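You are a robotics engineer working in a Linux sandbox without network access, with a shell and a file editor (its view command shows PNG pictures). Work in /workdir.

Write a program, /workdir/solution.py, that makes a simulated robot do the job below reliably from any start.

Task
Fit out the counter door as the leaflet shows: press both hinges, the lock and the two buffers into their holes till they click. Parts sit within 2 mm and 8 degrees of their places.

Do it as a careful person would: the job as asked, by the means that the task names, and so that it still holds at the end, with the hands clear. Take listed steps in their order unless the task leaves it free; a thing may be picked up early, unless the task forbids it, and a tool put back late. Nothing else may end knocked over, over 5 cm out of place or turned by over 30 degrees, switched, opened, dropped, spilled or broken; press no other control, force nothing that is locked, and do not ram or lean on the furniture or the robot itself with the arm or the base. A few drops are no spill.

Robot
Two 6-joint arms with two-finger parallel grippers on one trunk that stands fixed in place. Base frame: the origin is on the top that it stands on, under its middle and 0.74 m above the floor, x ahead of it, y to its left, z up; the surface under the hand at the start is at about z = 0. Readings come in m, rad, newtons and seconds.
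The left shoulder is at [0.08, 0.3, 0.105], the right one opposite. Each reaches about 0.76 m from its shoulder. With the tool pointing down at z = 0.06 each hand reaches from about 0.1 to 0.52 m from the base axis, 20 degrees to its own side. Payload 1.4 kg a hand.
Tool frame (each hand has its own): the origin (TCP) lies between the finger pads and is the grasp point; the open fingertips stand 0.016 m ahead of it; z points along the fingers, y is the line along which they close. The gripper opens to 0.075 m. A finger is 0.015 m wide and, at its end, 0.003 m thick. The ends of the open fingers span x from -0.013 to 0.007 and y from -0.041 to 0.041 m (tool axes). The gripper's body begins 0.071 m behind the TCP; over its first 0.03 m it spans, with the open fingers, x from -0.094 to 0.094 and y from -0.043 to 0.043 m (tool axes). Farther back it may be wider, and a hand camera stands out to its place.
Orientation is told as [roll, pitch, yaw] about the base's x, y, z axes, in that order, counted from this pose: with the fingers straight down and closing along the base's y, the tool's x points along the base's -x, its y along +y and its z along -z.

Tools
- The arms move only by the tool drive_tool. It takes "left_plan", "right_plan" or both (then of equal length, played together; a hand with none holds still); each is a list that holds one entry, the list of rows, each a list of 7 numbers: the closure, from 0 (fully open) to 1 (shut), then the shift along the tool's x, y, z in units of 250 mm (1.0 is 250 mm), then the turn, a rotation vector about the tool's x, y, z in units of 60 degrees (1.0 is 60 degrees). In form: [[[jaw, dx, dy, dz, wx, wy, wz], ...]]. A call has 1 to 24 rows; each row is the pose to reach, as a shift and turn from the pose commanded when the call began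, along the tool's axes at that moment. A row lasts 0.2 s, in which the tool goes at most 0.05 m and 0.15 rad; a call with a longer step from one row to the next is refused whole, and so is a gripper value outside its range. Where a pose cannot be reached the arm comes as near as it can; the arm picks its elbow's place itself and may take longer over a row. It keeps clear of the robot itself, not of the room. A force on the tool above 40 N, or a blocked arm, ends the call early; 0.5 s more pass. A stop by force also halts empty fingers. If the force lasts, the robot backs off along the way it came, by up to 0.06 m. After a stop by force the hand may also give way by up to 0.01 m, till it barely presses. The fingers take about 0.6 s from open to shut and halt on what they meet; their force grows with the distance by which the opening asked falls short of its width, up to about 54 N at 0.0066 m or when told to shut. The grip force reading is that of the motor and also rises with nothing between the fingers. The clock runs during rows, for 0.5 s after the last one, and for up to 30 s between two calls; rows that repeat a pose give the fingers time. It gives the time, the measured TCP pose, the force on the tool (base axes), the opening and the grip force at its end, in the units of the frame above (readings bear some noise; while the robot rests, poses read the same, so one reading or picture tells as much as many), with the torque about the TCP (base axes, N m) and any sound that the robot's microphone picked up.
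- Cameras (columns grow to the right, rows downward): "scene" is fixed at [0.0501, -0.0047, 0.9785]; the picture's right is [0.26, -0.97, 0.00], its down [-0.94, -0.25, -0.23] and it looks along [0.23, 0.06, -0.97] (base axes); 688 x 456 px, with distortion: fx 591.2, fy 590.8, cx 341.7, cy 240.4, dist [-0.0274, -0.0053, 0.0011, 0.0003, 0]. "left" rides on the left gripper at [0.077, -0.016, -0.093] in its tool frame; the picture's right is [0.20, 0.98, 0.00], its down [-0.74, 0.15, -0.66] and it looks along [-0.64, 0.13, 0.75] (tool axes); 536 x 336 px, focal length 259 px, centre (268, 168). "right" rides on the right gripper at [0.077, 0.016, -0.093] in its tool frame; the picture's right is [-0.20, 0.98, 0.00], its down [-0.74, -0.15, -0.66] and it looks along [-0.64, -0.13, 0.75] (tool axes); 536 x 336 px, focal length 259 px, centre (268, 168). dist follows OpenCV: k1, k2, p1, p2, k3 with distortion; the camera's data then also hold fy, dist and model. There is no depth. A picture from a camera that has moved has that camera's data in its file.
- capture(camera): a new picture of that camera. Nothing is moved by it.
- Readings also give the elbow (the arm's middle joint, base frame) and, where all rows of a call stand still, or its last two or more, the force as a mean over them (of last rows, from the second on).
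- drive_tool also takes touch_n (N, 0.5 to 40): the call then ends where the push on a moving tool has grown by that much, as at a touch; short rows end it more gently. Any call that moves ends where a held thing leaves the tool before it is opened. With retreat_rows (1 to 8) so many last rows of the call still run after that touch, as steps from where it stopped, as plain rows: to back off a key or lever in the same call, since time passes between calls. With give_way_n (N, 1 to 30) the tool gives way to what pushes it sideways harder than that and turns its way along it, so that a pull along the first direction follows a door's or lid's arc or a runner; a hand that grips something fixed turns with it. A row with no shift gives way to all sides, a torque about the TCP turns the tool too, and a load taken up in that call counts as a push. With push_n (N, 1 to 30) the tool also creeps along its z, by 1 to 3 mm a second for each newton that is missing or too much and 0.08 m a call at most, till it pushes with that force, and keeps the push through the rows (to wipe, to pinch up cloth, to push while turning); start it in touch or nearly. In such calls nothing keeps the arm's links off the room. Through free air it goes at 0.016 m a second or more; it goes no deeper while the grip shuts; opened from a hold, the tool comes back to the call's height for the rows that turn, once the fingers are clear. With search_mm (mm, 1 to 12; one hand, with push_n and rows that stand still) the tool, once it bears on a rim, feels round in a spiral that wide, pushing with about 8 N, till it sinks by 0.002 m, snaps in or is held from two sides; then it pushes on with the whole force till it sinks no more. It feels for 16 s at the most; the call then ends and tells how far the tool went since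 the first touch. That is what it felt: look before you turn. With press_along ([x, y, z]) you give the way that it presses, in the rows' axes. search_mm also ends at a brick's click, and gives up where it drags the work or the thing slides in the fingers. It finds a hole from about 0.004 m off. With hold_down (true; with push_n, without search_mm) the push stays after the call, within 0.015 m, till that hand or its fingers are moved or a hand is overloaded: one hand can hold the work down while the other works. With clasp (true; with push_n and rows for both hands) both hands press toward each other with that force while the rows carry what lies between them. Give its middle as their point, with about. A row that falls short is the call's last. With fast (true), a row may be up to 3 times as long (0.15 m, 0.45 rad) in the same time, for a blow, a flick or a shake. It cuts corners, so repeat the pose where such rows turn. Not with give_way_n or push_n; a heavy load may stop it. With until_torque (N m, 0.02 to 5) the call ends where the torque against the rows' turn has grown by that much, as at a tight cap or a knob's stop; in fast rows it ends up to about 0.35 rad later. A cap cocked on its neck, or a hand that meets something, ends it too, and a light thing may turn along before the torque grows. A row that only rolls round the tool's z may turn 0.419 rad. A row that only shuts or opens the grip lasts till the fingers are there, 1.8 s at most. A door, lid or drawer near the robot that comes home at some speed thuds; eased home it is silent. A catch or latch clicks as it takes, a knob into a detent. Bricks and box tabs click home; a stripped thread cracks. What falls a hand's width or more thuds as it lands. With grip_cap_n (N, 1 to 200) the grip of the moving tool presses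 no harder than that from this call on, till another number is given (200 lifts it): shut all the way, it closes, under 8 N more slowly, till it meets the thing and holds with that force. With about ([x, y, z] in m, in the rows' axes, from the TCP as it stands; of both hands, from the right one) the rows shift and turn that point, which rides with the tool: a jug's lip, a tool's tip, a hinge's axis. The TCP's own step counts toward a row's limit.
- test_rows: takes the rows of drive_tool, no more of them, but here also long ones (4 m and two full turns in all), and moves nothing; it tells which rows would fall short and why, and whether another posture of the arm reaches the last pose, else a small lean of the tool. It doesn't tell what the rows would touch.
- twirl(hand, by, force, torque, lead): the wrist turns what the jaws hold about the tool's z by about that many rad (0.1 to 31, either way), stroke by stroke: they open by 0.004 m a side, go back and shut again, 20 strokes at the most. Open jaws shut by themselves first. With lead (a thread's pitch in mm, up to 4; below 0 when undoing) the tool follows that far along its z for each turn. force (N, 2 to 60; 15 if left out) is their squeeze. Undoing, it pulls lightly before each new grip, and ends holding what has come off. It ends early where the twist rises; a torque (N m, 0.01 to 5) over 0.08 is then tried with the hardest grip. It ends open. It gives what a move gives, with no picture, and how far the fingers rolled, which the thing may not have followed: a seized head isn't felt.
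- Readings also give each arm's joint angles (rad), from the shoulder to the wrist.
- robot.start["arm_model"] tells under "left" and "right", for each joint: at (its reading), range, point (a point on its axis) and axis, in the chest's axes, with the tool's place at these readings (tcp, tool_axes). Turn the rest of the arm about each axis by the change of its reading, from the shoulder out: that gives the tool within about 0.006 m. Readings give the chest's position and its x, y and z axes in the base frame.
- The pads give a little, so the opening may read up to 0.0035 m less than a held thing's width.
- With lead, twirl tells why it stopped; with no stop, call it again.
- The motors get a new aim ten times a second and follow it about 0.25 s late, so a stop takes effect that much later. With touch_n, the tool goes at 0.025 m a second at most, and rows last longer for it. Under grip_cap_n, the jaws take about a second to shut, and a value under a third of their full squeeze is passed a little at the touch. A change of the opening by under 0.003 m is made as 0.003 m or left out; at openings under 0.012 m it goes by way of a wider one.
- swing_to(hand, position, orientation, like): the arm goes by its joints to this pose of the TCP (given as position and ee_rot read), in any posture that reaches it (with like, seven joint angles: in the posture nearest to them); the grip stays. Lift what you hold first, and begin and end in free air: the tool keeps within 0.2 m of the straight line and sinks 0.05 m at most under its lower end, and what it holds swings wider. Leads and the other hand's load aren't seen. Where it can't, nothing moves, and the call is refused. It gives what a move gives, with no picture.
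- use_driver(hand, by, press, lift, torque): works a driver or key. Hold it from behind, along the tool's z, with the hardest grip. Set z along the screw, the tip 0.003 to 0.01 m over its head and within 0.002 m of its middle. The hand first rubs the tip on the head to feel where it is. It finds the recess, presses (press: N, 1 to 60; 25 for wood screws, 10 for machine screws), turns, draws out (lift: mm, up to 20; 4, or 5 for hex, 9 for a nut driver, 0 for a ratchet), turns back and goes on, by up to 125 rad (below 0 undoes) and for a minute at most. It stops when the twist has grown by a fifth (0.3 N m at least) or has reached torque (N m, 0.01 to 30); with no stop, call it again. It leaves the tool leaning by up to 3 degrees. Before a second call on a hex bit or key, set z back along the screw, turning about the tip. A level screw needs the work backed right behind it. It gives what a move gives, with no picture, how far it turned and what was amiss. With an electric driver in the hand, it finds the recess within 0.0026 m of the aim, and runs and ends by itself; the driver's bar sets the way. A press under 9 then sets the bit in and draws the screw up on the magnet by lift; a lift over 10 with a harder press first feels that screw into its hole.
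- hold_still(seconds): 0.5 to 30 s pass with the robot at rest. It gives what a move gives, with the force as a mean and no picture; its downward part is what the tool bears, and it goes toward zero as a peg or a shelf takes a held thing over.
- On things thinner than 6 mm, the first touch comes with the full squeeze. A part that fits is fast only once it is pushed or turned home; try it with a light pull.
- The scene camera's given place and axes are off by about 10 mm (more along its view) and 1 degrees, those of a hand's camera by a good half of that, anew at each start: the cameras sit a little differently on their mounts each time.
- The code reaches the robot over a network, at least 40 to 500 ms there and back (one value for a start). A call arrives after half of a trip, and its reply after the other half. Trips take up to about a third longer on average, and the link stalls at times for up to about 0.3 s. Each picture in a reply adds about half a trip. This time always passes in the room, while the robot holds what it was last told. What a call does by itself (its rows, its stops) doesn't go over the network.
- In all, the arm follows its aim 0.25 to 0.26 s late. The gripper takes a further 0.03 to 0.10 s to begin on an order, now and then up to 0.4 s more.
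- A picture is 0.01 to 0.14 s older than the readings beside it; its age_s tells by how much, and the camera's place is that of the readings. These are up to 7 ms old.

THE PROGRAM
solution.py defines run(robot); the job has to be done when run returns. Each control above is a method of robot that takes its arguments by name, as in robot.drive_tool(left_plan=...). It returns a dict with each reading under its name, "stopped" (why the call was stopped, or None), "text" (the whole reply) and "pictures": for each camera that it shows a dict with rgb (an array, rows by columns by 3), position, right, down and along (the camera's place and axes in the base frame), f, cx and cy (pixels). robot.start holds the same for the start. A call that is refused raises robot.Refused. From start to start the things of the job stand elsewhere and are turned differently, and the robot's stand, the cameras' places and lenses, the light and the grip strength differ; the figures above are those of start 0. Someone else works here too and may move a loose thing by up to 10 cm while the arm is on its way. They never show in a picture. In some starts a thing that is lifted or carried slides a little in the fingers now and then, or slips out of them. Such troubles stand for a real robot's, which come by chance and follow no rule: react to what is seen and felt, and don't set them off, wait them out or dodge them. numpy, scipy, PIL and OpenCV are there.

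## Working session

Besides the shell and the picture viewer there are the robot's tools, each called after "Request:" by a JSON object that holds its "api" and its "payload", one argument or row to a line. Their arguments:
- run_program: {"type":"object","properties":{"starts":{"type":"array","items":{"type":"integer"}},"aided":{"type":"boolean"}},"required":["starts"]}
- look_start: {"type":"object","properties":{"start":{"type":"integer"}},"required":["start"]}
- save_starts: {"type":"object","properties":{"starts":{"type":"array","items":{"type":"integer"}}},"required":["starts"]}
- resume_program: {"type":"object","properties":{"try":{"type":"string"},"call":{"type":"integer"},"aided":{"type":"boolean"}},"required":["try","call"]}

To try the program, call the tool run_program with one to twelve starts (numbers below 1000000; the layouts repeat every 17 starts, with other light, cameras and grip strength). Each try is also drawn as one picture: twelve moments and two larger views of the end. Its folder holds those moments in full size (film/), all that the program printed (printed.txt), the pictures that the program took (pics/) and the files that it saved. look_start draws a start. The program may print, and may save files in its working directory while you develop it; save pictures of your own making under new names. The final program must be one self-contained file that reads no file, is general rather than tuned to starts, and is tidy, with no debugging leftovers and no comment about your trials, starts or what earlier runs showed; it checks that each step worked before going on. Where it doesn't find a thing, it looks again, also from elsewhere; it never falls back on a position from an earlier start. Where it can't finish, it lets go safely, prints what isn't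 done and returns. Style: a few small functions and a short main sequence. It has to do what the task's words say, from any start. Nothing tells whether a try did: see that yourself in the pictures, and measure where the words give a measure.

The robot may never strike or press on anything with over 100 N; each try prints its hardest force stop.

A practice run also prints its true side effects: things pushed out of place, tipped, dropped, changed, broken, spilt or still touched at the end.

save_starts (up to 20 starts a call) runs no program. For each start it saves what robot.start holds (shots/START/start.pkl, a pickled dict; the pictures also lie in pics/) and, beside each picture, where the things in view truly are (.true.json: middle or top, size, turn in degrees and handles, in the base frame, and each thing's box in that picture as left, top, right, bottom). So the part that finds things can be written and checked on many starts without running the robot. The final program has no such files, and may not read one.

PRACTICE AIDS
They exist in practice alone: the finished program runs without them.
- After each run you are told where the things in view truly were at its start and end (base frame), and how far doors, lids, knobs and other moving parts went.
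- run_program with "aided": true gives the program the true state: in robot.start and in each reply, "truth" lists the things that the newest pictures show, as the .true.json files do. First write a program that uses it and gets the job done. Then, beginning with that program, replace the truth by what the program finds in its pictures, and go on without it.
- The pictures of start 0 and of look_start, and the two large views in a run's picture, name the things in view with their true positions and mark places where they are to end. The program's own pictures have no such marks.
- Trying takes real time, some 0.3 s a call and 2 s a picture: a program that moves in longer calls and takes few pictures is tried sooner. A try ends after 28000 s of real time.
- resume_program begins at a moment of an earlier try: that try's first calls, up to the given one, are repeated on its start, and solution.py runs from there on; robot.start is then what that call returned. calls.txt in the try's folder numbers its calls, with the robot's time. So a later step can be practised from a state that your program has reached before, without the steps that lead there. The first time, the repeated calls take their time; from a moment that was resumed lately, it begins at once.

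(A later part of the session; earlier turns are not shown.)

```bash
cd /workdir; cat src/40_arm* src/50_bench*
```

```text
# ---------------------------------------------------------------- one arm

UPPER, FORE, WRIST, BEND = 0.264, 0.2522, 0.074, 0.2402
WRIST_IN_TOOL = np.array([-0.044, 0.0, -0.166])
LOW = np.array([-2.4, -1.53, 0.035, -1.535, -1.535, -2.059])
HIGH = np.array([2.4, 2.05, 3.05, 1.535, 1.535, 2.059])
DOWN = np.diag([-1.0, 1.0, -1.0])
OPEN = 75 * MM
DROOP = np.array([0, 0.2, 0.1, 0.12, 0, 0]) * DEG
PALM = box([-0.094, -0.05, -0.101], [0.02, 0.05, -0.068])
LINK_MIX = np.array([[0, 1 - k, k, 0] for k in (0, 0.25, 0.5, 0.75, 1)] + [[0, 0, 0.5, 0.5], [0, 0, 0, 1]])
HAND_BALLS = MM * np.array(
    [[-44, 0, z, 36] for z in (-105, -135)] + [[x, y, -85, 18] for x in (-80, -44, -8) for y in (-35, 0, 35)]
    + [[x, 0, -108, 14] for x in (10, 35, 60)] + [[85, y, -109, 16] for y in (-24, 0, 24)])


def leans(q):
    """How far the upper arm, the forearm and the wrist lean from the upright."""
    return np.cumsum(q[..., 1:4], -1) - [0, BEND, 0]


def skeleton(q):
    """The places of the shoulder, elbow and wrist joints and the tool's pose, seen from the arm's foot."""
    yaw, lean = about(Z, q[..., 0]), leans(q)
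    links = np.stack([np.sin(lean), 0 * lean, np.cos(lean)], -1) * [[UPPER], [FORE], [WRIST]]
    joints = (np.cumsum(np.insert(links, 0, 0, -2), -2) + 0.02 * X) @ np.swapaxes(yaw, -1, -2)
    turn = yaw @ about(Y, lean[..., 2]) @ about(X, q[..., 4]) @ about(Z, q[..., 5])
    return joints, pose(turn, joints[..., 3, :] - turn @ WRIST_IN_TOOL)


def angles_for(T):
    """The joint angles for a tool pose seen from the arm's foot; nan where there are none."""
    x, y, z = np.moveaxis(T[..., :3, 3] + T[..., :3, :3] @ WRIST_IN_TOOL, -1, 0)
    yaw = np.arctan2(y, x)
    turn = about(Z, -yaw) @ T[..., :3, :3]
    lean = np.arctan2(turn[..., 0, 2], turn[..., 2, 2]) % (2 * np.pi)
    out, up = np.hypot(x, y) - 0.02 - WRIST * np.sin(lean), z - WRIST * np.cos(lean)
    with np.errstate(invalid="ignore"):
        bend = np.arccos((out ** 2 + up ** 2 - UPPER ** 2 - FORE ** 2) / (2 * UPPER * FORE))
    shoulder = np.arctan2(out, up) - np.arctan2(FORE * np.sin(bend), UPPER + FORE * np.cos(bend))
    return np.stack([yaw, shoulder, bend + BEND, lean - shoulder - bend - BEND,
                     -np.arcsin(np.clip(turn[..., 1, 2], -1, 1)), np.arctan2(turn[..., 1, 0], turn[..., 1, 1])], -1)


def slack(q):
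    """How far the joints are from their limits, and the wrist from standing over the foot."""
    outward = np.sin(leans(q)) @ [UPPER, FORE, WRIST] - 0.015
    return np.nan_to_num(np.minimum(np.minimum(q - LOW, HIGH - q).min(-1), 3 * outward), nan=-1)


def gravity(q):
    """Roughly the torque, in N m, that the arm's weight puts on each joint."""
    return (np.sin(leans(q)) * [9.0, 5.4, 1.7]) @ np.c_[np.zeros(3), np.tri(3), np.zeros((3, 2))]


def friction(q):
    """How far each joint's aim has to lead before the joint moves."""
    return ([0.5, 0.2, 0.25, 0.8, 1.05, 0.85] + np.abs(gravity(q)) * [0, 0.11, 0.12, 0.3, 0, 0]) * DEG


def finger_poses(tool, opening):
    return [(FINGERS[side], tool @ pose(at=np.multiply.outer(opening, side / 2 * Y))) for side in (-1, 1)]


def camera_pose(picture):
    axes = np.c_[picture["right"], picture["down"], picture["along"]]
    return pose(Rotation.from_matrix(axes).as_matrix(), picture["position"])


class Arm:
    """An arm's joints as read (q) and as commanded (aim), and the errors found in its model."""

    def __init__(self, robot, hand):
        self.robot, self.hand, self.side = robot, hand, 1 if hand == "left" else -1
        self.plain_foot = pose(at=[0.06, 0.3 * self.side, 0.105])
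        self.clicks = 0
        self.read(robot.start)
        self.plain_mount = inv(self.plain(self.q)) @ camera_pose(robot.start["pictures"][hand])
        self.aim, self.opening, self.load = self.q, OPEN, None
        self.set_errors(np.zeros(25))

    def set_errors(self, errors):
        """Errors count in units of their usual spread: joint zeros, backlash, flex, foot, camera mount."""
        self.errors, self.zeros = errors, 2.5 * DEG * errors[:6]
        self.backlash = ([0.17, 0.2, 0.1, 0.1, 0.1, 0.1] + 0.07 * errors[6:12]) * DEG
        self.flex = (0.08 + 0.05 * errors[12]) * DEG
        self.foot = self.plain_foot @ twist(spread_of(1, [2, 4, 5]) * errors[13:19])
        self.mount = self.plain_mount @ twist(spread_of(0.6, [4, 4, 7]) * errors[19:])

    def offsets(self, q, lead=0.0):
        """How far the links truly are from the motors' angles."""
        weight = gravity(q)
        return self.zeros + self.flex * weight + self.backlash * np.tanh(5 * weight - 2 * lead / friction(q))

    def read(self, reply):
        turn = Rotation.from_euler("xyz", reply[self.hand + "_ee_rot"]).as_matrix() @ DOWN
        self.q = angles_for(inv(self.plain_foot) @ pose(turn, reply[self.hand + "_position"]))
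        self.width, self.reply = reply[self.hand + "_width"], reply
        self.clicks += any(sound in str(reply.get("heard")) for sound in ("snap", "click"))

    @property
    def gap(self):
        return max(self.opening, self.width) if self.load else self.opening

    @property
    def holds(self):
        return self.opening == 0 and self.width > 2 * MM

    def plain(self, q):
        return self.plain_foot @ skeleton(q)[1]

    def tool(self, q=None, aim=None):
        """The tool's true pose, now or at other readings."""
        q, aim = (self.q, self.aim) if q is None else (q, aim)
        return self.foot @ skeleton(q + self.offsets(q, aim - q))[1]

    def solve(self, T):
        links = angles_for(inv(self.foot) @ T)
        return links - self.offsets(links - self.offsets(links))

    def balls(self, q, opening, laden):
        """Centres and radii of balls that stand for the arm, its fingers and what they hold."""
        joints, tool = skeleton(q + self.offsets(q))
        tool = self.foot @ tool
        large = [carry(self.foot, LINK_MIX @ joints), carry(tool, HAND_BALLS[:, :3])]
        small = [carry(T, finger.skin) for finger, T in finger_poses(tool, opening)]
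        small += [carry(tool @ self.load.in_hand, self.load.shape.skin)] if self.load and laden else []
        radii = np.r_[np.full(len(LINK_MIX), 0.042), HAND_BALLS[:, 3], np.zeros(sum(s.shape[-2] for s in small))]
        return np.concatenate(large + small, -2), radii

    def link_solids(self):
        joints, tool = carry(self.foot, skeleton(self.q + self.zeros)[0]), self.tool()
        chain = np.vstack([joints[0] - 0.08 * Z, joints, carry(tool, HAND_BALLS[0, :3])])
        return [beam(a, b, 0.04) for a, b in zip(chain, chain[1:])] + placed(tool, [PALM])

    def finger_solids(self, grow):
        return [s for finger, T in finger_poses(self.tool(), self.width) for s in placed(T, finger.solids, grow)]

    def solids(self):
        stalk = beam(*carry(self.tool(), np.array([[0, 0, -0.105], [0.085, 0, -0.102]])), 0.025)
        return self.link_solids() + self.finger_solids(5 * MM) + [stalk]

    def sync(self):
        """Make the commanded pose known again, by commanding the present one outright."""
        self.aim = np.clip(self.q, LOW + 0.01, HIGH - 0.01)
        T = self.plain(self.aim)
        angles = Rotation.from_matrix(T[:3, :3] @ DOWN).as_euler("xyz")
        self.read(self.robot.swing_to(hand=self.hand, position=T[:3, 3].tolist(), orientation=angles.tolist(),
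                                      like=list(self.reply[self.hand + "_joint angles"])))

    def play(self, aims, **options):
        """Drive through joint aims, a row for each; gives the reason if the call was stopped."""
        for first in range(0, len(aims), 24):
            chunk = np.clip(aims[first:first + 24], LOW, HIGH)
            moves = untwist(inv(self.plain(self.aim)) @ self.plain(chunk))
            rows = [[1 - self.opening / OPEN, *(m[3:] / 0.25).tolist(), *(m[:3] / (60 * DEG)).tolist()] for m in moves]
            self.read(self.robot.drive_tool(**{self.hand + "_plan": [rows]}, **options))
            self.aim = chunk[-1]
            stopped = self.reply["stopped"] or ("out of reach" in self.reply["text"] and "out of reach")
            if stopped or "push_n" in options:
                self.sync()
                return stopped
        return None

    def paced(self, corners, stride):
        """Joint aims from the present one through some corners, in steps that a row allows."""
        aims = [self.aim]
        for corner in corners:
            fine = self.plain(np.linspace(aims[-1], corner, 13))
            steps = untwist(inv(fine[:-1]) @ fine[1:])
            rows = 12 * max(norm(steps[:, :3], axis=1).max() / 0.14, norm(steps[:, 3:], axis=1).max() / stride)
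            aims += list(np.linspace(aims[-1], corner, int(rows) + 2)[1:])
        return aims[1:]

    def follow(self, corners, stride=0.045, rest=3, **options):
        """Go through joint poses, each aim leading its joint by the friction that holds it back."""
        aims, stuck, lead = [], self.q, self.aim - self.q
        for q in corners:
            moves = np.abs(q - stuck) > 0.12 * DEG
            lead = np.where(moves, np.sign(q - stuck) * friction(q) - DROOP, lead)
            stuck = np.where(moves, q, stuck)
            aims.append(stuck + lead)
        aims = self.paced(aims, stride)
        before = ([self.aim] + aims)[-2]
        aims[-1:] = [before + share * (aims[-1] - before) for share in [0.55, 0.85] + [1] * rest]
        return self.play(aims, **options)

    def slide(self, T, step=0.008, **options):
        """Move the tool straight to a pose."""
        start = self.tool()
        move = untwist(inv(start) @ T)
        count = int(max(norm(move[3:]) / step, norm(move[:3]) / 0.06)) + 1
        path = self.solve(start @ twist(np.linspace(move / count, move, count)))
        return self.follow(path[slack(path) > -0.03], **options) if (slack(path) > -0.03).any() else "out of reach"

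    def settle(self, T, within=MM, tries=3):
        """Bring the tool exactly to a pose, shaking the joints free of their friction ever more gently."""
        q, bias = self.solve(T), -DROOP
        shakes = np.repeat(np.linspace(1.4, 0.45, 10) * (-1) ** np.arange(10), 2)[:, None] * [1, 1, -1, 1, -1, 1]
        for _ in range(tries):
            miss = self.tool()[:3, 3] - T[:3, 3]
            if norm(miss * [1, 1, 0.7]) < within and np.abs(self.q - q).max() < 0.5 * DEG:
                break
            self.play(self.paced([q + bias], 0.045) + list(q + bias + shakes * friction(q)) + [q + bias] * 2)
            bias = np.clip(bias + 0.4 * (q - self.q), -0.6 * DEG, 0.6 * DEG)

    def set_jaws(self, opening, **options):
        self.opening = float(np.clip(opening, 0, OPEN))
        return self.play([self.aim] * 4, **options)
# ---------------------------------------------------------------- the bench: what stands where, and how to get about

class Trouble(Exception):
    """A step did not work out."""


class Thing:
    def __init__(self, name, shape, T):
        self.name, self.shape, self.pose = name, shape, T

    @property
    def centre(self):
        return carry(self.pose, self.shape.centre)[0]

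    def boxes(self, grow=0.0):
        return placed(self.pose, self.shape.boxes, grow)

    def solids(self, grow=0.0):
        return placed(self.pose, self.shape.solids, grow)


TABLE = np.array([[0.0, 0, 1, 0]])
MAST = [box([-0.055, -0.055, 0], [0.055, 0.055, 0.12]), beam(0.1 * Z, np.array([-0.2, 0, 0.6]), 0.03)]
EFFORT = np.array([1.0, 1.0, 0.8, 0.5, 0.4, 0.25])


class Bench:
    def __init__(self, robot):
        self.robot, self.arms = robot, [Arm(robot, "left"), Arm(robot, "right")]
        self.door, self.boards, self.leaflet, self.parts, self.views = None, [], [], [], []
        self.headroom, self.dice = 0.1, np.random.default_rng(1)

    @property
    def slabs(self):
        return ([self.door] if self.door else []) + self.boards

    @property
    def clicks(self):
        return sum(arm.clicks for arm in self.arms)

    def other(self, arm):
        return self.arms[arm is self.arms[0]]

    def nearest_arm(self, point):
        return min(self.arms, key=lambda arm: norm(point - arm.foot[:3, 3]))

    def obstacles(self, *skipped):
        """Solids for all that stands on the bench; headroom covers what has not been found yet."""
        things = [thing for thing in self.slabs + self.parts if thing not in skipped]
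        return [TABLE - [0, 0, 0, self.headroom]] + MAST + self.leaflet + [s for t in things for s in t.boxes()]

    def blockers(self, *skipped):
        things = [thing for thing in self.slabs + self.parts if thing not in skipped]
        return self.leaflet + [s for t in things for s in t.boxes(-0.5 * MM)]

    def ground(self, points):
        """The height of the table, the door or a board under some points."""
        flat = points * [1, 1, 0] + SLAB_TOP / 2 * Z
        return SLAB_TOP * (distance([box for slab in self.slabs for box in slab.boxes()], flat) < 0)

    def clearings(self, part):
        """Free spots, on the door and on the table, on which a part can be put down."""
        door = carry(self.door.pose, lattice(np.array([0, -0.07, 0.07]), [0], [0]))
        table = lattice(np.arange(0.2, 0.45, 0.03), span(0.42, 0.03), [0])
        table = table[distance(self.obstacles(part)[1:], table + 0.01 * Z) > 0.03 + np.ptp(part.shape.corners) / 2]
        nearest = [table[norm(table - [0.32, y, 0], axis=1).argmin()] for y in (-0.15, 0.15) if len(table)]
        return np.array([*door, *nearest])

    def room(self, arm, q, solids, opening=None, laden=True):
        """The gap between the arm, at each of these joint angles, and the solids."""
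        centres, radii = arm.balls(q, arm.gap if opening is None else opening, laden)
        foot = beam(arm.foot[:3, 3] * [1, 1, 0], arm.foot[:3, 3], 0.04)
        return (distance(solids + [foot], centres) - radii).min(-1)

    def route(self, arm, goal, margin):
        """Corners of a free way to the goal, or None; near its ends it may be as tight as they are."""
        solids = self.obstacles(arm.load) + self.other(arm).solids()
        ends = np.array([arm.q, goal])
        tight = self.room(arm, ends, solids) - 2 * MM

        def free(q):
            away = norm((q[:, None] - ends) * EFFORT, axis=2)
            return (self.room(arm, q, solids) > np.minimum((tight + 0.05 * away).min(1), margin)) & (slack(q) > -0.03)

        def passable(a, b):
            return free(np.linspace(a, b, int(norm((b - a) * EFFORT) / 0.025) + 3)).all()

        if passable(*ends):
            return [goal]
        share = np.clip(self.dice.uniform(-0.3, 1.3, (500, 1)), 0, 1)
        nodes = ends[0] + share * (ends[1] - ends[0]) + self.dice.normal([0, -0.1, -0.1, 0, 0, 0], 0.5, (500, 6)) \
            * self.dice.uniform(0.1, 1, (500, 1))
        nodes = nodes[slack(nodes) > 0.02]
        nodes = np.vstack([ends, nodes[free(nodes)][:120]])
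        cost, sound = norm((nodes[:, None] - nodes) * EFFORT, axis=2) ** 1.2 + 0.1, set()
        cost[0, 1] = cost[1, 0] = 0
        for _ in range(600):
            after, path = dijkstra(cost, indices=1, return_predecessors=True)[1], [0]
            if after[0] < 0:
                break
            while path[-1] != 1:
                path.append(after[path[-1]])
            for a, b in zip(path, path[1:]):
                if (a, b) not in sound and not passable(nodes[a], nodes[b]):
                    cost[a, b] = cost[b, a] = 0
                    break
                sound.add((a, b))
            else:
                return list(nodes[path[1:]])
        return None

    def travel(self, arm, goal):
        for margin in (0.025, 0.015, 0.008):
            corners = self.route(arm, goal, margin)
            if corners:
                break
        else:
            raise Trouble(f"no free way for the {arm.hand} arm")
        way = np.vstack([arm.q] + corners)
        way = np.vstack([np.linspace(a, b, 3)[1:] for a, b in zip(way, way[1:])])
        stopped = arm.follow(way, stride=0.035 if arm.load else 0.045, rest=5)
        if stopped:
            raise Trouble(stopped)

    def park(self, arm):
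        rest = np.array([0.35 * arm.side, -0.55, 1.25, 1.2, 0, 0])
        if np.abs(arm.q - rest).max() > 0.1:
            self.travel(arm, rest)

    def snap(self, arm):
        """A picture from a hand's camera."""
        picture = self.robot.capture(camera=arm.hand)["pictures"][arm.hand]
        view = View(picture, arm.tool() @ arm.mount, arm.finger_solids(1.5 * MM))
        view.blockers += placed(arm.tool(), [PALM]) + arm.link_solids()[:3] + self.other(arm).solids() + MAST
        view.arm, view.q, view.aim, view.width = arm, arm.q, arm.aim, arm.width
        return view

    def look_from(self, arm, q):
        self.park(self.other(arm))
        self.travel(arm, q)
        self.views.append(self.snap(arm))
        return self.views[-1]

    def overview(self):
        """A picture from the scene camera."""
        picture = self.robot.capture(camera="scene")["pictures"]["scene"]
        return View(picture, camera_pose(picture), [s for arm in self.arms for s in arm.solids()] + MAST)

    def glimpses(self, arm, q, points):
        """How well, from 0 to 1, the arm's camera would see each point from each joint pose."""
        tools = arm.tool(q, q)
        in_tool, eyes = carry(inv(tools), points), (tools @ arm.mount)[:, None, :3, 3]
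        ahead = carry(inv(arm.mount), in_tool)
        seen = (np.abs(ahead[..., :2]) < ahead[..., 2:] * [0.98, 0.6]).all(-1)
        hand = [s for finger, T in finger_poses(np.eye(4), arm.opening) for s in placed(T, finger.solids, 2 * MM)]
        seen[seen] = ~crosses(hand + [PALM], in_tool[seen], arm.mount[:3, 3]) & ~crosses(
            self.blockers() + MAST, *(np.broadcast_to(ends, in_tool.shape)[seen] for ends in (points, eyes)))
        return seen * unit(eyes - points)[..., 2] / (1 + (norm(eyes - points, axis=-1) / 0.42) ** 4)

    def scan(self, arm, points, count, near, far):
        """Take pictures that between them show the points best."""
        targets = points[self.dice.choice(len(points), 5)] * 0.6 + points.mean(0) * 0.4
        q = np.vstack([self.outlooks(arm, target, near, far, 50)[:40] for target in targets])
        if not len(q):
            return
        quality, need, chosen = self.glimpses(arm, q, points), np.ones(len(points)), []
        for _ in range(count):
            novelty = np.minimum(norm(q[:, None] - ([arm.q] + chosen), axis=2).min(1), 1)
            best = (quality @ need * novelty).argmax()
            chosen.append(q[best])
            need *= 1 - 0.7 * quality[best]
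        for goal in in_order(chosen, arm.q):
            self.look_from(arm, goal)

    def outlooks(self, arm, target, near, far, lowest, margin=0.02, skipped=()):
        """Joint angles from which the arm's camera sees a point, from at least some degrees above it."""
        count = 1500
        heading, roll = self.dice.uniform(0, 2 * np.pi, (2, count))
        sight = about(Z, heading) @ about(Y, (180 - self.dice.uniform(0, 90 - lowest, count)) * DEG)
        eyes = target - sight[:, :, 2] * self.dice.uniform(near, far, (count, 1))
        q = arm.solve(pose(sight @ about(Z, roll) @ about(X, -0.28), eyes) @ inv(arm.mount))
        fit = (slack(q) > 0.06) & ~crosses(self.blockers(*skipped) + MAST, eyes, target + 5 * MM * Z)
        q = q[fit][:300]
        return q[self.room(arm, q, self.obstacles() + self.other(arm).solids()) > margin] if len(q) else q


def varied(q, count, start, traits):
    """Some of the joint poses whose traits differ most."""
    chosen = [0][:len(q)]
    while len(chosen) < min(count, len(q)):
        chosen.append(norm(traits[:, None] - traits[chosen], axis=2).min(1).argmax())
    return in_order(q[chosen], start)


def in_order(goals, start):
    order, rest = [start], list(goals)
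    while rest:
        order.append(rest.pop(int(norm((np.array(rest) - order[-1]) * EFFORT, axis=1).argmin())))
    return order[1:]
```

```bash
cd /workdir; cat src/60_survey* src/62_find* src/65_survey* src/70_plan*
```

```text
# ---------------------------------------------------------------- the survey: slabs, leaflet and the arms' own errors

Sighting = namedtuple("Sighting", "view slab relative firmness")
FLAT = spread_of([0.01, 0.01, 10], [30, 30, 0.01])


def spun(T, angles):
    """The pose turned about the upright through its origin."""
    return pose(about(Z, angles) @ T[:3, :3], T[:3, 3])


def flat_shifts(reach, step):
    return lattice(span(reach, step), span(reach, step), [0])


def register(view, slab, reach, flips=(0,)):
    """Where a slab seems to lie in one view whose camera is only roughly known, and how well it fits."""
    turns = lattice(np.array(flips), span(9 * DEG, 3 * DEG)).sum(1)
    rough = sweep([view], slab.shape, spun(slab.pose, turns), flat_shifts(reach, 4 * MM), spread=4, keep=3)
    fits = [refine([view], slab.shape, T, spread_of(4, 20), reaches=(9, 6, 4, 3, 2, 1.5)) for T in rough]
    return max(((agreement([view], slab.shape, T)[0], T) for T in fits), key=lambda fit: fit[0])


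def sighting(view, slab, T, blockers=()):
    """A slab's fitted pose as seen from the camera, with how firmly the picture fixes each part of it."""
    rows = pull(view, view.match(view.edges(slab.shape, T, blockers), 1.5), T, T, 1.5)[:, :6]
    return Sighting(view, slab, inv(view.camera) @ T, np.linalg.qr(rows, mode="r") * np.sqrt(200 / (len(rows) + 60)))


def adjust(bench, sightings):
    """Find the arms' errors and the slabs' places that best explain the sightings."""
    slabs, were = bench.slabs, np.array([slab.pose for slab in bench.slabs])
    groups = [(arm, [s for s in sightings if s.view.arm is arm]) for arm in bench.arms]
    groups = [(arm, *map(np.array, zip(*[(s.view.q, s.view.aim, s.relative, s.firmness, slabs.index(s.slab))
                                         for s in own]))) for arm, own in groups if own]

    def misses(x):
        out, places = [x], were @ twist(FLAT * np.pad(x[50:].reshape(-1, 3), ((0, 0), (2, 1))))
        for arm, errors in zip(bench.arms, x[:50].reshape(2, 25)):
            arm.set_errors(errors)
        for slab, T in zip(slabs, places):
            slab.pose = T
        for arm, q, aim, relative, firmness, which in groups:
            miss = (firmness @ untwist(inv(arm.tool(q, aim) @ arm.mount @ relative) @ places[which])[..., None])[..., 0]
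            size = norm(miss, axis=1, keepdims=True) / 3 + 1e-9
            out.append((miss * np.sqrt(np.log1p(size ** 2)) / size).ravel())
        return np.concatenate(out)

    x = np.r_[np.ravel([arm.errors for arm in bench.arms]), np.zeros(3 * len(slabs))]
    misses(least_squares(misses, x, max_nfev=25).x)
    for view in bench.views:
        view.camera = view.arm.tool(view.q, view.aim) @ view.arm.mount
# ---------------------------------------------------------------- finding things by their colours

CELL = 4 * MM
ROWS, COLUMNS = np.arange(-0.06, 0.76, CELL), span(0.6, CELL)
CELLS = lattice(ROWS, COLUMNS, [0])
TO_HUES = np.array([[1 / 3, 1, 1], [1 / 3, 0, -1], [1 / 3, -1, 0]])
HUES = {"table": [0, 0, 0], "door": [0.6, 0.32, 0.16], "board": [0.27, 0.74, 0.33], "paper": [0.55, 0.14, 0.08]}


def hues(view, points, blockers=()):
    """Brightness, red over blue and red over green at some points, as logarithms; nan where they don't show."""
    out, shown = np.full((len(points), 3), np.nan), np.flatnonzero(view.inside(view.project(points), 4))
    shown = shown[view.sees(points[shown], blockers)]
    column, row = np.rint(view.project(points[shown])).astype(int).T
    out[shown] = np.log(cv2.GaussianBlur(view.rgb, (0, 0), 1)[row, column] + 8.0) @ TO_HUES
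    return out


def table_hue(colours):
    """The table has the coolest colours near the robot."""
    sample = colours[np.isfinite(colours[:, 0]) & (np.abs(CELLS[:, :2] - [0.3, 0]) < [0.3, 0.5]).all(1)]
    return np.median(sample[sample[:, 1] <= np.percentile(sample[:, 1], 20)], 0) if len(sample) > 300 else np.nan


def material_maps(views):
    """For each material, how surely each cell of the bench shows it."""
    votes, count = np.zeros((len(CELLS), len(HUES))), np.full(len(CELLS), 0.3)
    for view in views:
        colours = hues(view, CELLS + 12 * MM * Z)
        colours -= table_hue(colours)
        seen = np.isfinite(colours[:, 0])
        like = np.exp(-(((colours[seen, None] - list(HUES.values())) / [0.35, 0.16, 0.1]) ** 2).sum(2))
        votes[seen] += like / (like.sum(1, keepdims=True) + 0.03)
        count[seen] += 1
    maps = (votes + 0.06) / count[:, None]
    return dict(zip(HUES, maps.T.reshape(len(HUES), len(ROWS), -1).astype("f4")))


def ramp(value, low, high):
    return np.clip((value - low) / (high - low), 0, 1)


def part_maps(bench, views):
    """For steel, brass and black rubber, how much the views agree that there is some just above each cell."""
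    slabs = [box for slab in bench.slabs for box in slab.boxes()]
    points = CELLS + np.outer(bench.ground(CELLS) + 6 * MM, Z)
    votes, count = np.zeros((len(CELLS), 3)), np.full(len(CELLS), 0.25)
    for view in views:
        colours = hues(view, points, slabs + bench.leaflet)
        colours -= table_hue(colours)
        seen = np.flatnonzero(np.isfinite(colours[:, 0]))
        (bright, warm, red), sight = colours[seen].T, points[seen] - view.eye
        on_wood = crosses(placed(np.eye(4), slabs, -3 * MM), points[seen], view.eye - sight / sight[:, 2:] * view.eye[2])
        steel = ramp(warm, 0.24, 0.12) * np.maximum(ramp(bright, 0.12, 0.35), on_wood * ramp(bright, -0.7, -0.3))
        weight = -unit(sight)[:, 2] / (1 + (norm(sight, axis=1) / 0.4) ** 4)
        votes[seen] += np.c_[steel, ramp(warm - 2.6 * red, 0.05, 0.25), ramp(bright, -0.35, -0.7)] * weight[:, None]
        count[seen] += weight
    return (votes / count[:, None]).T.reshape(3, len(ROWS), -1)


def find_oblongs(inside, around, size, rim, yaws, count):
    """Poses of the oblongs that the one map fills best while the other map fills a rim (x, front, back) round them."""
    half = np.array(size) / 2
    reach = span(norm(half) + max(rim), CELL)
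    scores = []
    for yaw in yaws:
        x, y, _ = (lattice(reach, reach, [0]) @ about(Z, yaw)).T.reshape(3, len(reach), -1)
        core = (np.abs(x) < half[0]) & (np.abs(y) < half[1])
        ring = (np.abs(x) < half[0] + rim[0]) & (y > -half[1] - rim[1]) & (y < half[1] + rim[2]) & ~core
        filled, rimmed = (cv2.filter2D(image, -1, mask / mask.sum(), borderType=cv2.BORDER_CONSTANT)
                          for image, mask in ((inside, core), (around, ring)))
        scores.append((filled * rimmed).ravel())
    best, turn, found = np.max(scores, 0), np.argmax(scores, 0), []
    for _ in range(count):
        cell = best.argmax()
        found.append((best[cell], pose(about(Z, yaws[turn[cell]]), CELLS[cell])))
        best = best * (norm(CELLS - CELLS[cell], axis=1) > min(size))
    return found


def leaflet_solid(foot, margin):
    """The leaflet on its stand, from the middle of its lower edge."""
    side = ((-0.003, 0), (0.15, 0.265), (0.195, 0.265), (0.195, 0))
    return placed(foot, [hull(np.array([[x, y, z] for x in (-0.21, 0.21) for y, z in side]))], margin)


def find_leaflet(maps):
    score, T = find_oblongs(maps["paper"], maps["table"], (0.43, 0.04), (0.03, 0.02, 0),
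                            span(80 * DEG, 2 * DEG) - 90 * DEG, 1)[0]
    return score, T @ pose(at=-0.02 * Y)
def workspace(arm):
    return lattice(np.arange(0.1, 0.5, 0.04), arm.side * np.arange(-0.08, 0.4, 0.04), [0.02])


def round_about(T, reach_x, reach_y):
    return carry(T, lattice(span(reach_x, reach_x / 5), span(reach_y, reach_y / 6), [0])) * [1, 1, 0] + 0.02 * Z


def find_door(bench):
    """Find the door by its colour, then fit it in views from all round, which calibrates the arms."""
    scene = bench.overview()
    for _ in range(3):
        for arm in bench.arms:
            bench.scan(arm, workspace(arm), 3, 0.3, 0.42)
        wood = material_maps([scene] + bench.views)["door"]
        score, T = find_oblongs(wood, 1 - wood, (0.32, 0.2), (0.02,) * 3, np.arange(0, 180, 4) * DEG, 1)[0]
        if score < 0.35:
            continue
        bench.door = door = Thing("door", DOOR, raised(T, SLAB_TOP))
        views = []
        for arm in bench.arms[::-1]:
            bench.park(bench.other(arm))
            q = bench.outlooks(arm, door.pose[:3, 3], 0.22, 0.36, 45)
            views += [bench.look_from(arm, goal) for goal in varied(q, 6, arm.q, q * [1, 1, 1, 1, 1, 0.5])]
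        fits = [(view, *register(view, door, 0.05, (0, np.pi))) for view in views]
        if sum(score * (T[:3, 0] @ door.pose[:3, 0]) for _, score, T in fits) < 0:
            door.pose = spun(door.pose, np.pi)
        seen = [sighting(view, door, T) for view, score, T in fits if score > 0.5 and T[:3, 0] @ door.pose[:3, 0] > 0]
        if all(sum(s.view.arm is arm for s in seen) >= 3 for arm in bench.arms):
            return adjust(bench, seen)
    raise Trouble("the door was not found")


def find_boards(bench):
    """Find the leaflet and the parts boards, and look all round the boards."""
    maps = material_maps(bench.views)
    score, foot = find_leaflet(maps)
    if score > 0.35:
        bench.leaflet = leaflet_solid(foot, 0.012)
    rough = find_oblongs(maps["board"] ** 2, np.sqrt(maps["table"] + maps["door"]), (0.125, 0.18), (0.025,) * 3,
                         np.arange(0, 180, 5) * DEG, 2)
    bench.boards = [Thing("board", BOARD, raised(T, SLAB_TOP)) for _, T in rough]
    for board in bench.boards:
        bench.scan(bench.nearest_arm(board.centre), round_about(board.pose, 0.13, 0.16), 4, 0.22, 0.33)
        board.pose = best_fit(bench.views, BOARD, [spun(board.pose, span(12 * DEG, 3 * DEG))],
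                              flat_shifts(0.036, 3 * MM), FLAT, (), 4)[1]
    recalibrate(bench)
    bench.boards = [board for board in bench.boards if agreement(bench.views, BOARD, board.pose, play=2)[0] > 0.4]


def recalibrate(bench):
    for reaches in ((10, 6, 4, 2, 1.5), (4, 2, 1.5)):
        fits = [(view, slab, refine([view], slab.shape, slab.pose, spread_of(2, 8), reaches=reaches))
                for view, slab in product(bench.views, bench.slabs)]
        adjust(bench, [sighting(view, slab, T) for view, slab, T in fits
                       if (np.array(agreement([view], slab.shape, T)) > [0.5, 40]).all()])


def survey(bench):
    for arm in bench.arms:
        arm.sync()
        arm.follow([np.r_[arm.q[0], -0.45, 1.15, 1.35, 0, 0]])
    bench.leaflet = [solid for bearing in span(60 * DEG, 20 * DEG)
                     for solid in leaflet_solid(pose(about(Z, bearing - 90 * DEG)) @ pose(at=0.39 * Y), 0)]
    for arm in bench.arms:
        bench.park(arm)
    find_door(bench)
    find_boards(bench)
# ---------------------------------------------------------------- choosing grips and resting places

Grip = namedtuple("Grip", "hold width cost seats")
HOVER, REGRIP = 25 * MM, 6.0


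def grips(point, width, headings, pads, tilts=span(135, 15), skews=(0,), cost=0.0):
    """Tool poses in a part's frame that put a spot of the pads (x, z) on a point of the part."""
    turns = [(about(Z, heading * DEG) @ DOWN @ about(Y, tilt * DEG) @ about(Z, skew * DEG), pad, skew == 0)
             for heading, tilt, skew, pad in product(headings, tilts, skews, pads)]
    return [Grip(pose(turn, MM * (point - turn @ [x, 0, z])), width * MM, cost, square)
            for turn, (x, z), square in turns]


def lying(shape, tilts):
    """Poses of a shape tilted about x and y, with its middle over the origin and its lowest point on z = 0."""
    T = pose(Rotation.from_euler("xy", tilts, degrees=True).as_matrix())
    T[:, :3, 3] = -carry(T, shape.centre)[:, 0]
    return raised(T, -carry(T, shape.corners)[..., 2].min(1))


class Kind:
    """A kind of part: its holes in the door, the ways it can be put down or lean, and the grips that it leaves free."""

    def __init__(self, name, shape, holes, rests, leans, options, top, headroom, faintest, spins=1):
        self.name, self.shape, self.depth = name, shape, -shape.corners[:, 2].min()
        self.size = np.ptp(shape.corners, axis=0).max()
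        self.seats = pose(at=level(np.array(holes), 0))
        self.spins = pose(about(Z, np.arange(spins) * 2 * np.pi / spins))
        self.rests, self.postures = lying(shape, rests), lying(shape, rests + leans)
        self.grips = Grip(*map(np.array, zip(*filter(self.leaves_free, options))))
        self.presses = np.array([grip.hold for grip in grips(top, 0, range(0, 360, 30), [(0, 14.3)], span(20, 10))])
        self.headroom, self.faintest = headroom, faintest

    def leaves_free(self, grip):
        fingers = finger_poses(grip.hold, grip.width + 3 * MM)
        hand = [s for finger, T in fingers for s in placed(T, finger.solids)] + placed(grip.hold, [PALM], 5 * MM)
        tips = np.vstack([carry(T, finger.skin) for finger, T in fingers])
        return min(distance(hand, self.shape.skin).min(), distance(self.shape.solids, tips).min()) > 0.5 * MM


KINDS = [
    Kind("hinge", HINGE, CUPS, [(0, 0), (107, 0), (-92, 0)], [(x, 0) for x in (76, 91, 122, -76, -107)],
         grips([0, 8.8, 42], 15, (0, 90, 180, 270), [(-2, 2)])
         + grips([0, 8.8, 55], 15, (0, 90, 180, 270), [(-2, 2)], cost=0.3)
         + grips([0, 8.8, 48], 15, (0, 90, 180, 270), [(1, 8)], cost=1.0),
         top=[0, 8.8, 67.2], headroom=0.1, faintest=0.12),
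    Kind("lock", LOCK, [LOCK_HOLE], [(0, 0), (180, 0), (-90, 0)],
         [(x, 0) for x in (25, -25, 57, -57, 90)] + [(0, y) for y in (25, -25, 57, -57, 90, -90)],
         grips([0, 0, 7], 39.4, (90, 270), [(-1, 9)]) + grips([0, 0, 9], 39.4, (90, 270), [(0, 9)], cost=0.3)
         + grips([0, 0, 7], 44, (0, 180), [(0, 9)], cost=4.0),
         top=[0, 2, 13], headroom=0.04, faintest=0.2),
    Kind("buffer", BUFFER, BUFFER_HOLES, [(90, 0)], [(x, 0) for x in (40, 65, 115, 140, 180)],
         grips([0, 0, 7], 15.8, (0,), [(2, 9.5)], np.r_[span(135, 15), -52, -39, 35, 39])
         + grips([0, 0, 2], 22, (0,), [(0, 9)], (-90, 90), (-60, -30, 30, 60, 90), cost=2.0),
         top=[0, 0, 11.3], headroom=0.005, faintest=0.25, spins=24)]


def strain(bench, arm, part, places, holds, widths):
    """What it costs the arm to hold the part at each place by each grip, with the best spin and opening."""
    tools = places[:, None, None] @ part.kind.spins[:, None] @ holds
    q = arm.solve(tools)
    free = np.minimum(slack(q), slack(arm.solve(pose(at=HOVER * Z) @ tools)) + 0.03)
    fit = (free > 0.06) & (np.abs(tools[..., 2, 1]) < 0.4) & (tools[..., 2, 2] < -0.4)
    costs, openings = np.full(fit.shape + (2,), np.inf), widths[:, None] + np.array([14, 6]) * MM
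    for k in range(2 if fit.any() else 0):
        gap = bench.room(arm, q[fit], bench.obstacles(part), np.broadcast_to(openings[:, k], fit.shape)[fit], False)
        costs[fit, k] = np.where(gap > MM, 1.5 * k + 2 * MM / np.maximum(gap, MM) + 0.1 / free[fit]
                                 + 4 * (1 + tools[fit][:, 2, 2]) + 20 * tools[fit][:, 2, 1] ** 2
                                 + 0.1 * gravity(q[fit])[:, 1], np.inf)
    return costs


def fingertips_on(bench, part):
    """The arm, and the tool's pose in the part's frame, with which to press on its top."""
    holds = part.kind.presses
    costs = np.array([strain(bench, arm, part, part.pose[None], holds, np.zeros(len(holds)))[0, 0, :, 1] for arm in bench.arms])
    if not np.isfinite(costs).any():
        raise Trouble(f"no fingertip reaches the {part.name}")
    hand, k = np.unravel_index(costs.argmin(), costs.shape)
    return bench.arms[hand], holds[k]


class Plan:
    """The cheapest way for a part to its seat, by way of resting places where one grip doesn't do."""

    def __init__(self, bench, part, spot):
        self.bench, self.part, self.seat, self.grips = bench, part, bench.door.pose @ spot, part.kind.grips
        self.rests, self.values = np.zeros((0, 4, 4)), np.zeros(0)
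        self.picks = np.array([strain(bench, arm, part, part.pose[None], self.grips.hold, self.grips.width)[0]
                               for arm in bench.arms]) + self.grips.cost[:, None]
        self.picks += bench.dice.uniform(0, part.failures, (2, 1, len(self.grips.cost), 1))
        self.onward = np.array([self.seatings(arm, self.grips.hold, self.grips.width).min(0) for arm in bench.arms])
        self.onward[:, ~self.grips.seats] = np.inf
        if self.cost > 2 * REGRIP:
            self.add_rests()

    @property
    def totals(self):
        return self.picks + self.onward[:, None, :, None]

    @property
    def cost(self):
        return self.totals.min()

    def seatings(self, arm, holds, widths):
        """Costs by spin and grip; a grip that only gets the part started in its hole costs more."""
        lifts = pose(at=np.outer([0, self.part.kind.depth - 4 * MM], Z))
        costs = strain(self.bench, arm, self.part, self.seat @ lifts, holds, widths).min(-1)
        return 1.5 * np.minimum(costs[0], costs[1] + 1)

    def add_rests(self):
        bench, kind = self.bench, self.part.kind
        yaws = about(Z, np.arange(12) * 30 * DEG)
        self.rests = (pose(yaws, bench.clearings(self.part)[:, None])[:, :, None] @ kind.rests).reshape(-1, 4, 4)
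        holding = np.array([strain(bench, arm, self.part, self.rests, self.grips.hold, self.grips.width).min((1, 3))
                            for arm in bench.arms])
        for _ in range(3):
            self.values = (holding + self.grips.cost + self.onward[:, None]).min((0, 2)) + REGRIP
            self.onward = np.minimum(self.onward, (holding + self.values[:, None]).min(1))

    def best_place(self, arm):
        """Where the part should go from the grip that holds it: its seat, or else a rest; and whether it is the seat."""
        hold, width = inv(self.part.in_hand)[None], np.array([arm.width])
        seatings = self.seatings(arm, hold, width)[:, 0]
        if np.isfinite(seatings).any():
            return self.seat @ self.part.kind.spins[seatings.argmin()], True
        if not len(self.rests):
            self.add_rests()
        costs = strain(self.bench, arm, self.part, raised(self.rests, MM), hold, width)[:, :, 0].min(-1) + self.values[:, None]
        rest, spin = np.unravel_index(costs.argmin(), costs.shape)
        return self.rests[rest] @ self.part.kind.spins[spin], False

    def first_grip(self):
        """The arm, the tool's pose in the part's frame, the part's width there and the opening to come with."""
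        if not np.isfinite(self.cost):
            raise Trouble("no grip reaches it")
        hand, spin, k, narrow = np.unravel_index(self.totals.argmin(), self.totals.shape)
        width = self.grips.width[k]
        return self.bench.arms[hand], self.part.kind.spins[spin] @ self.grips.hold[k], width, width + (14, 6)[narrow] * MM
```

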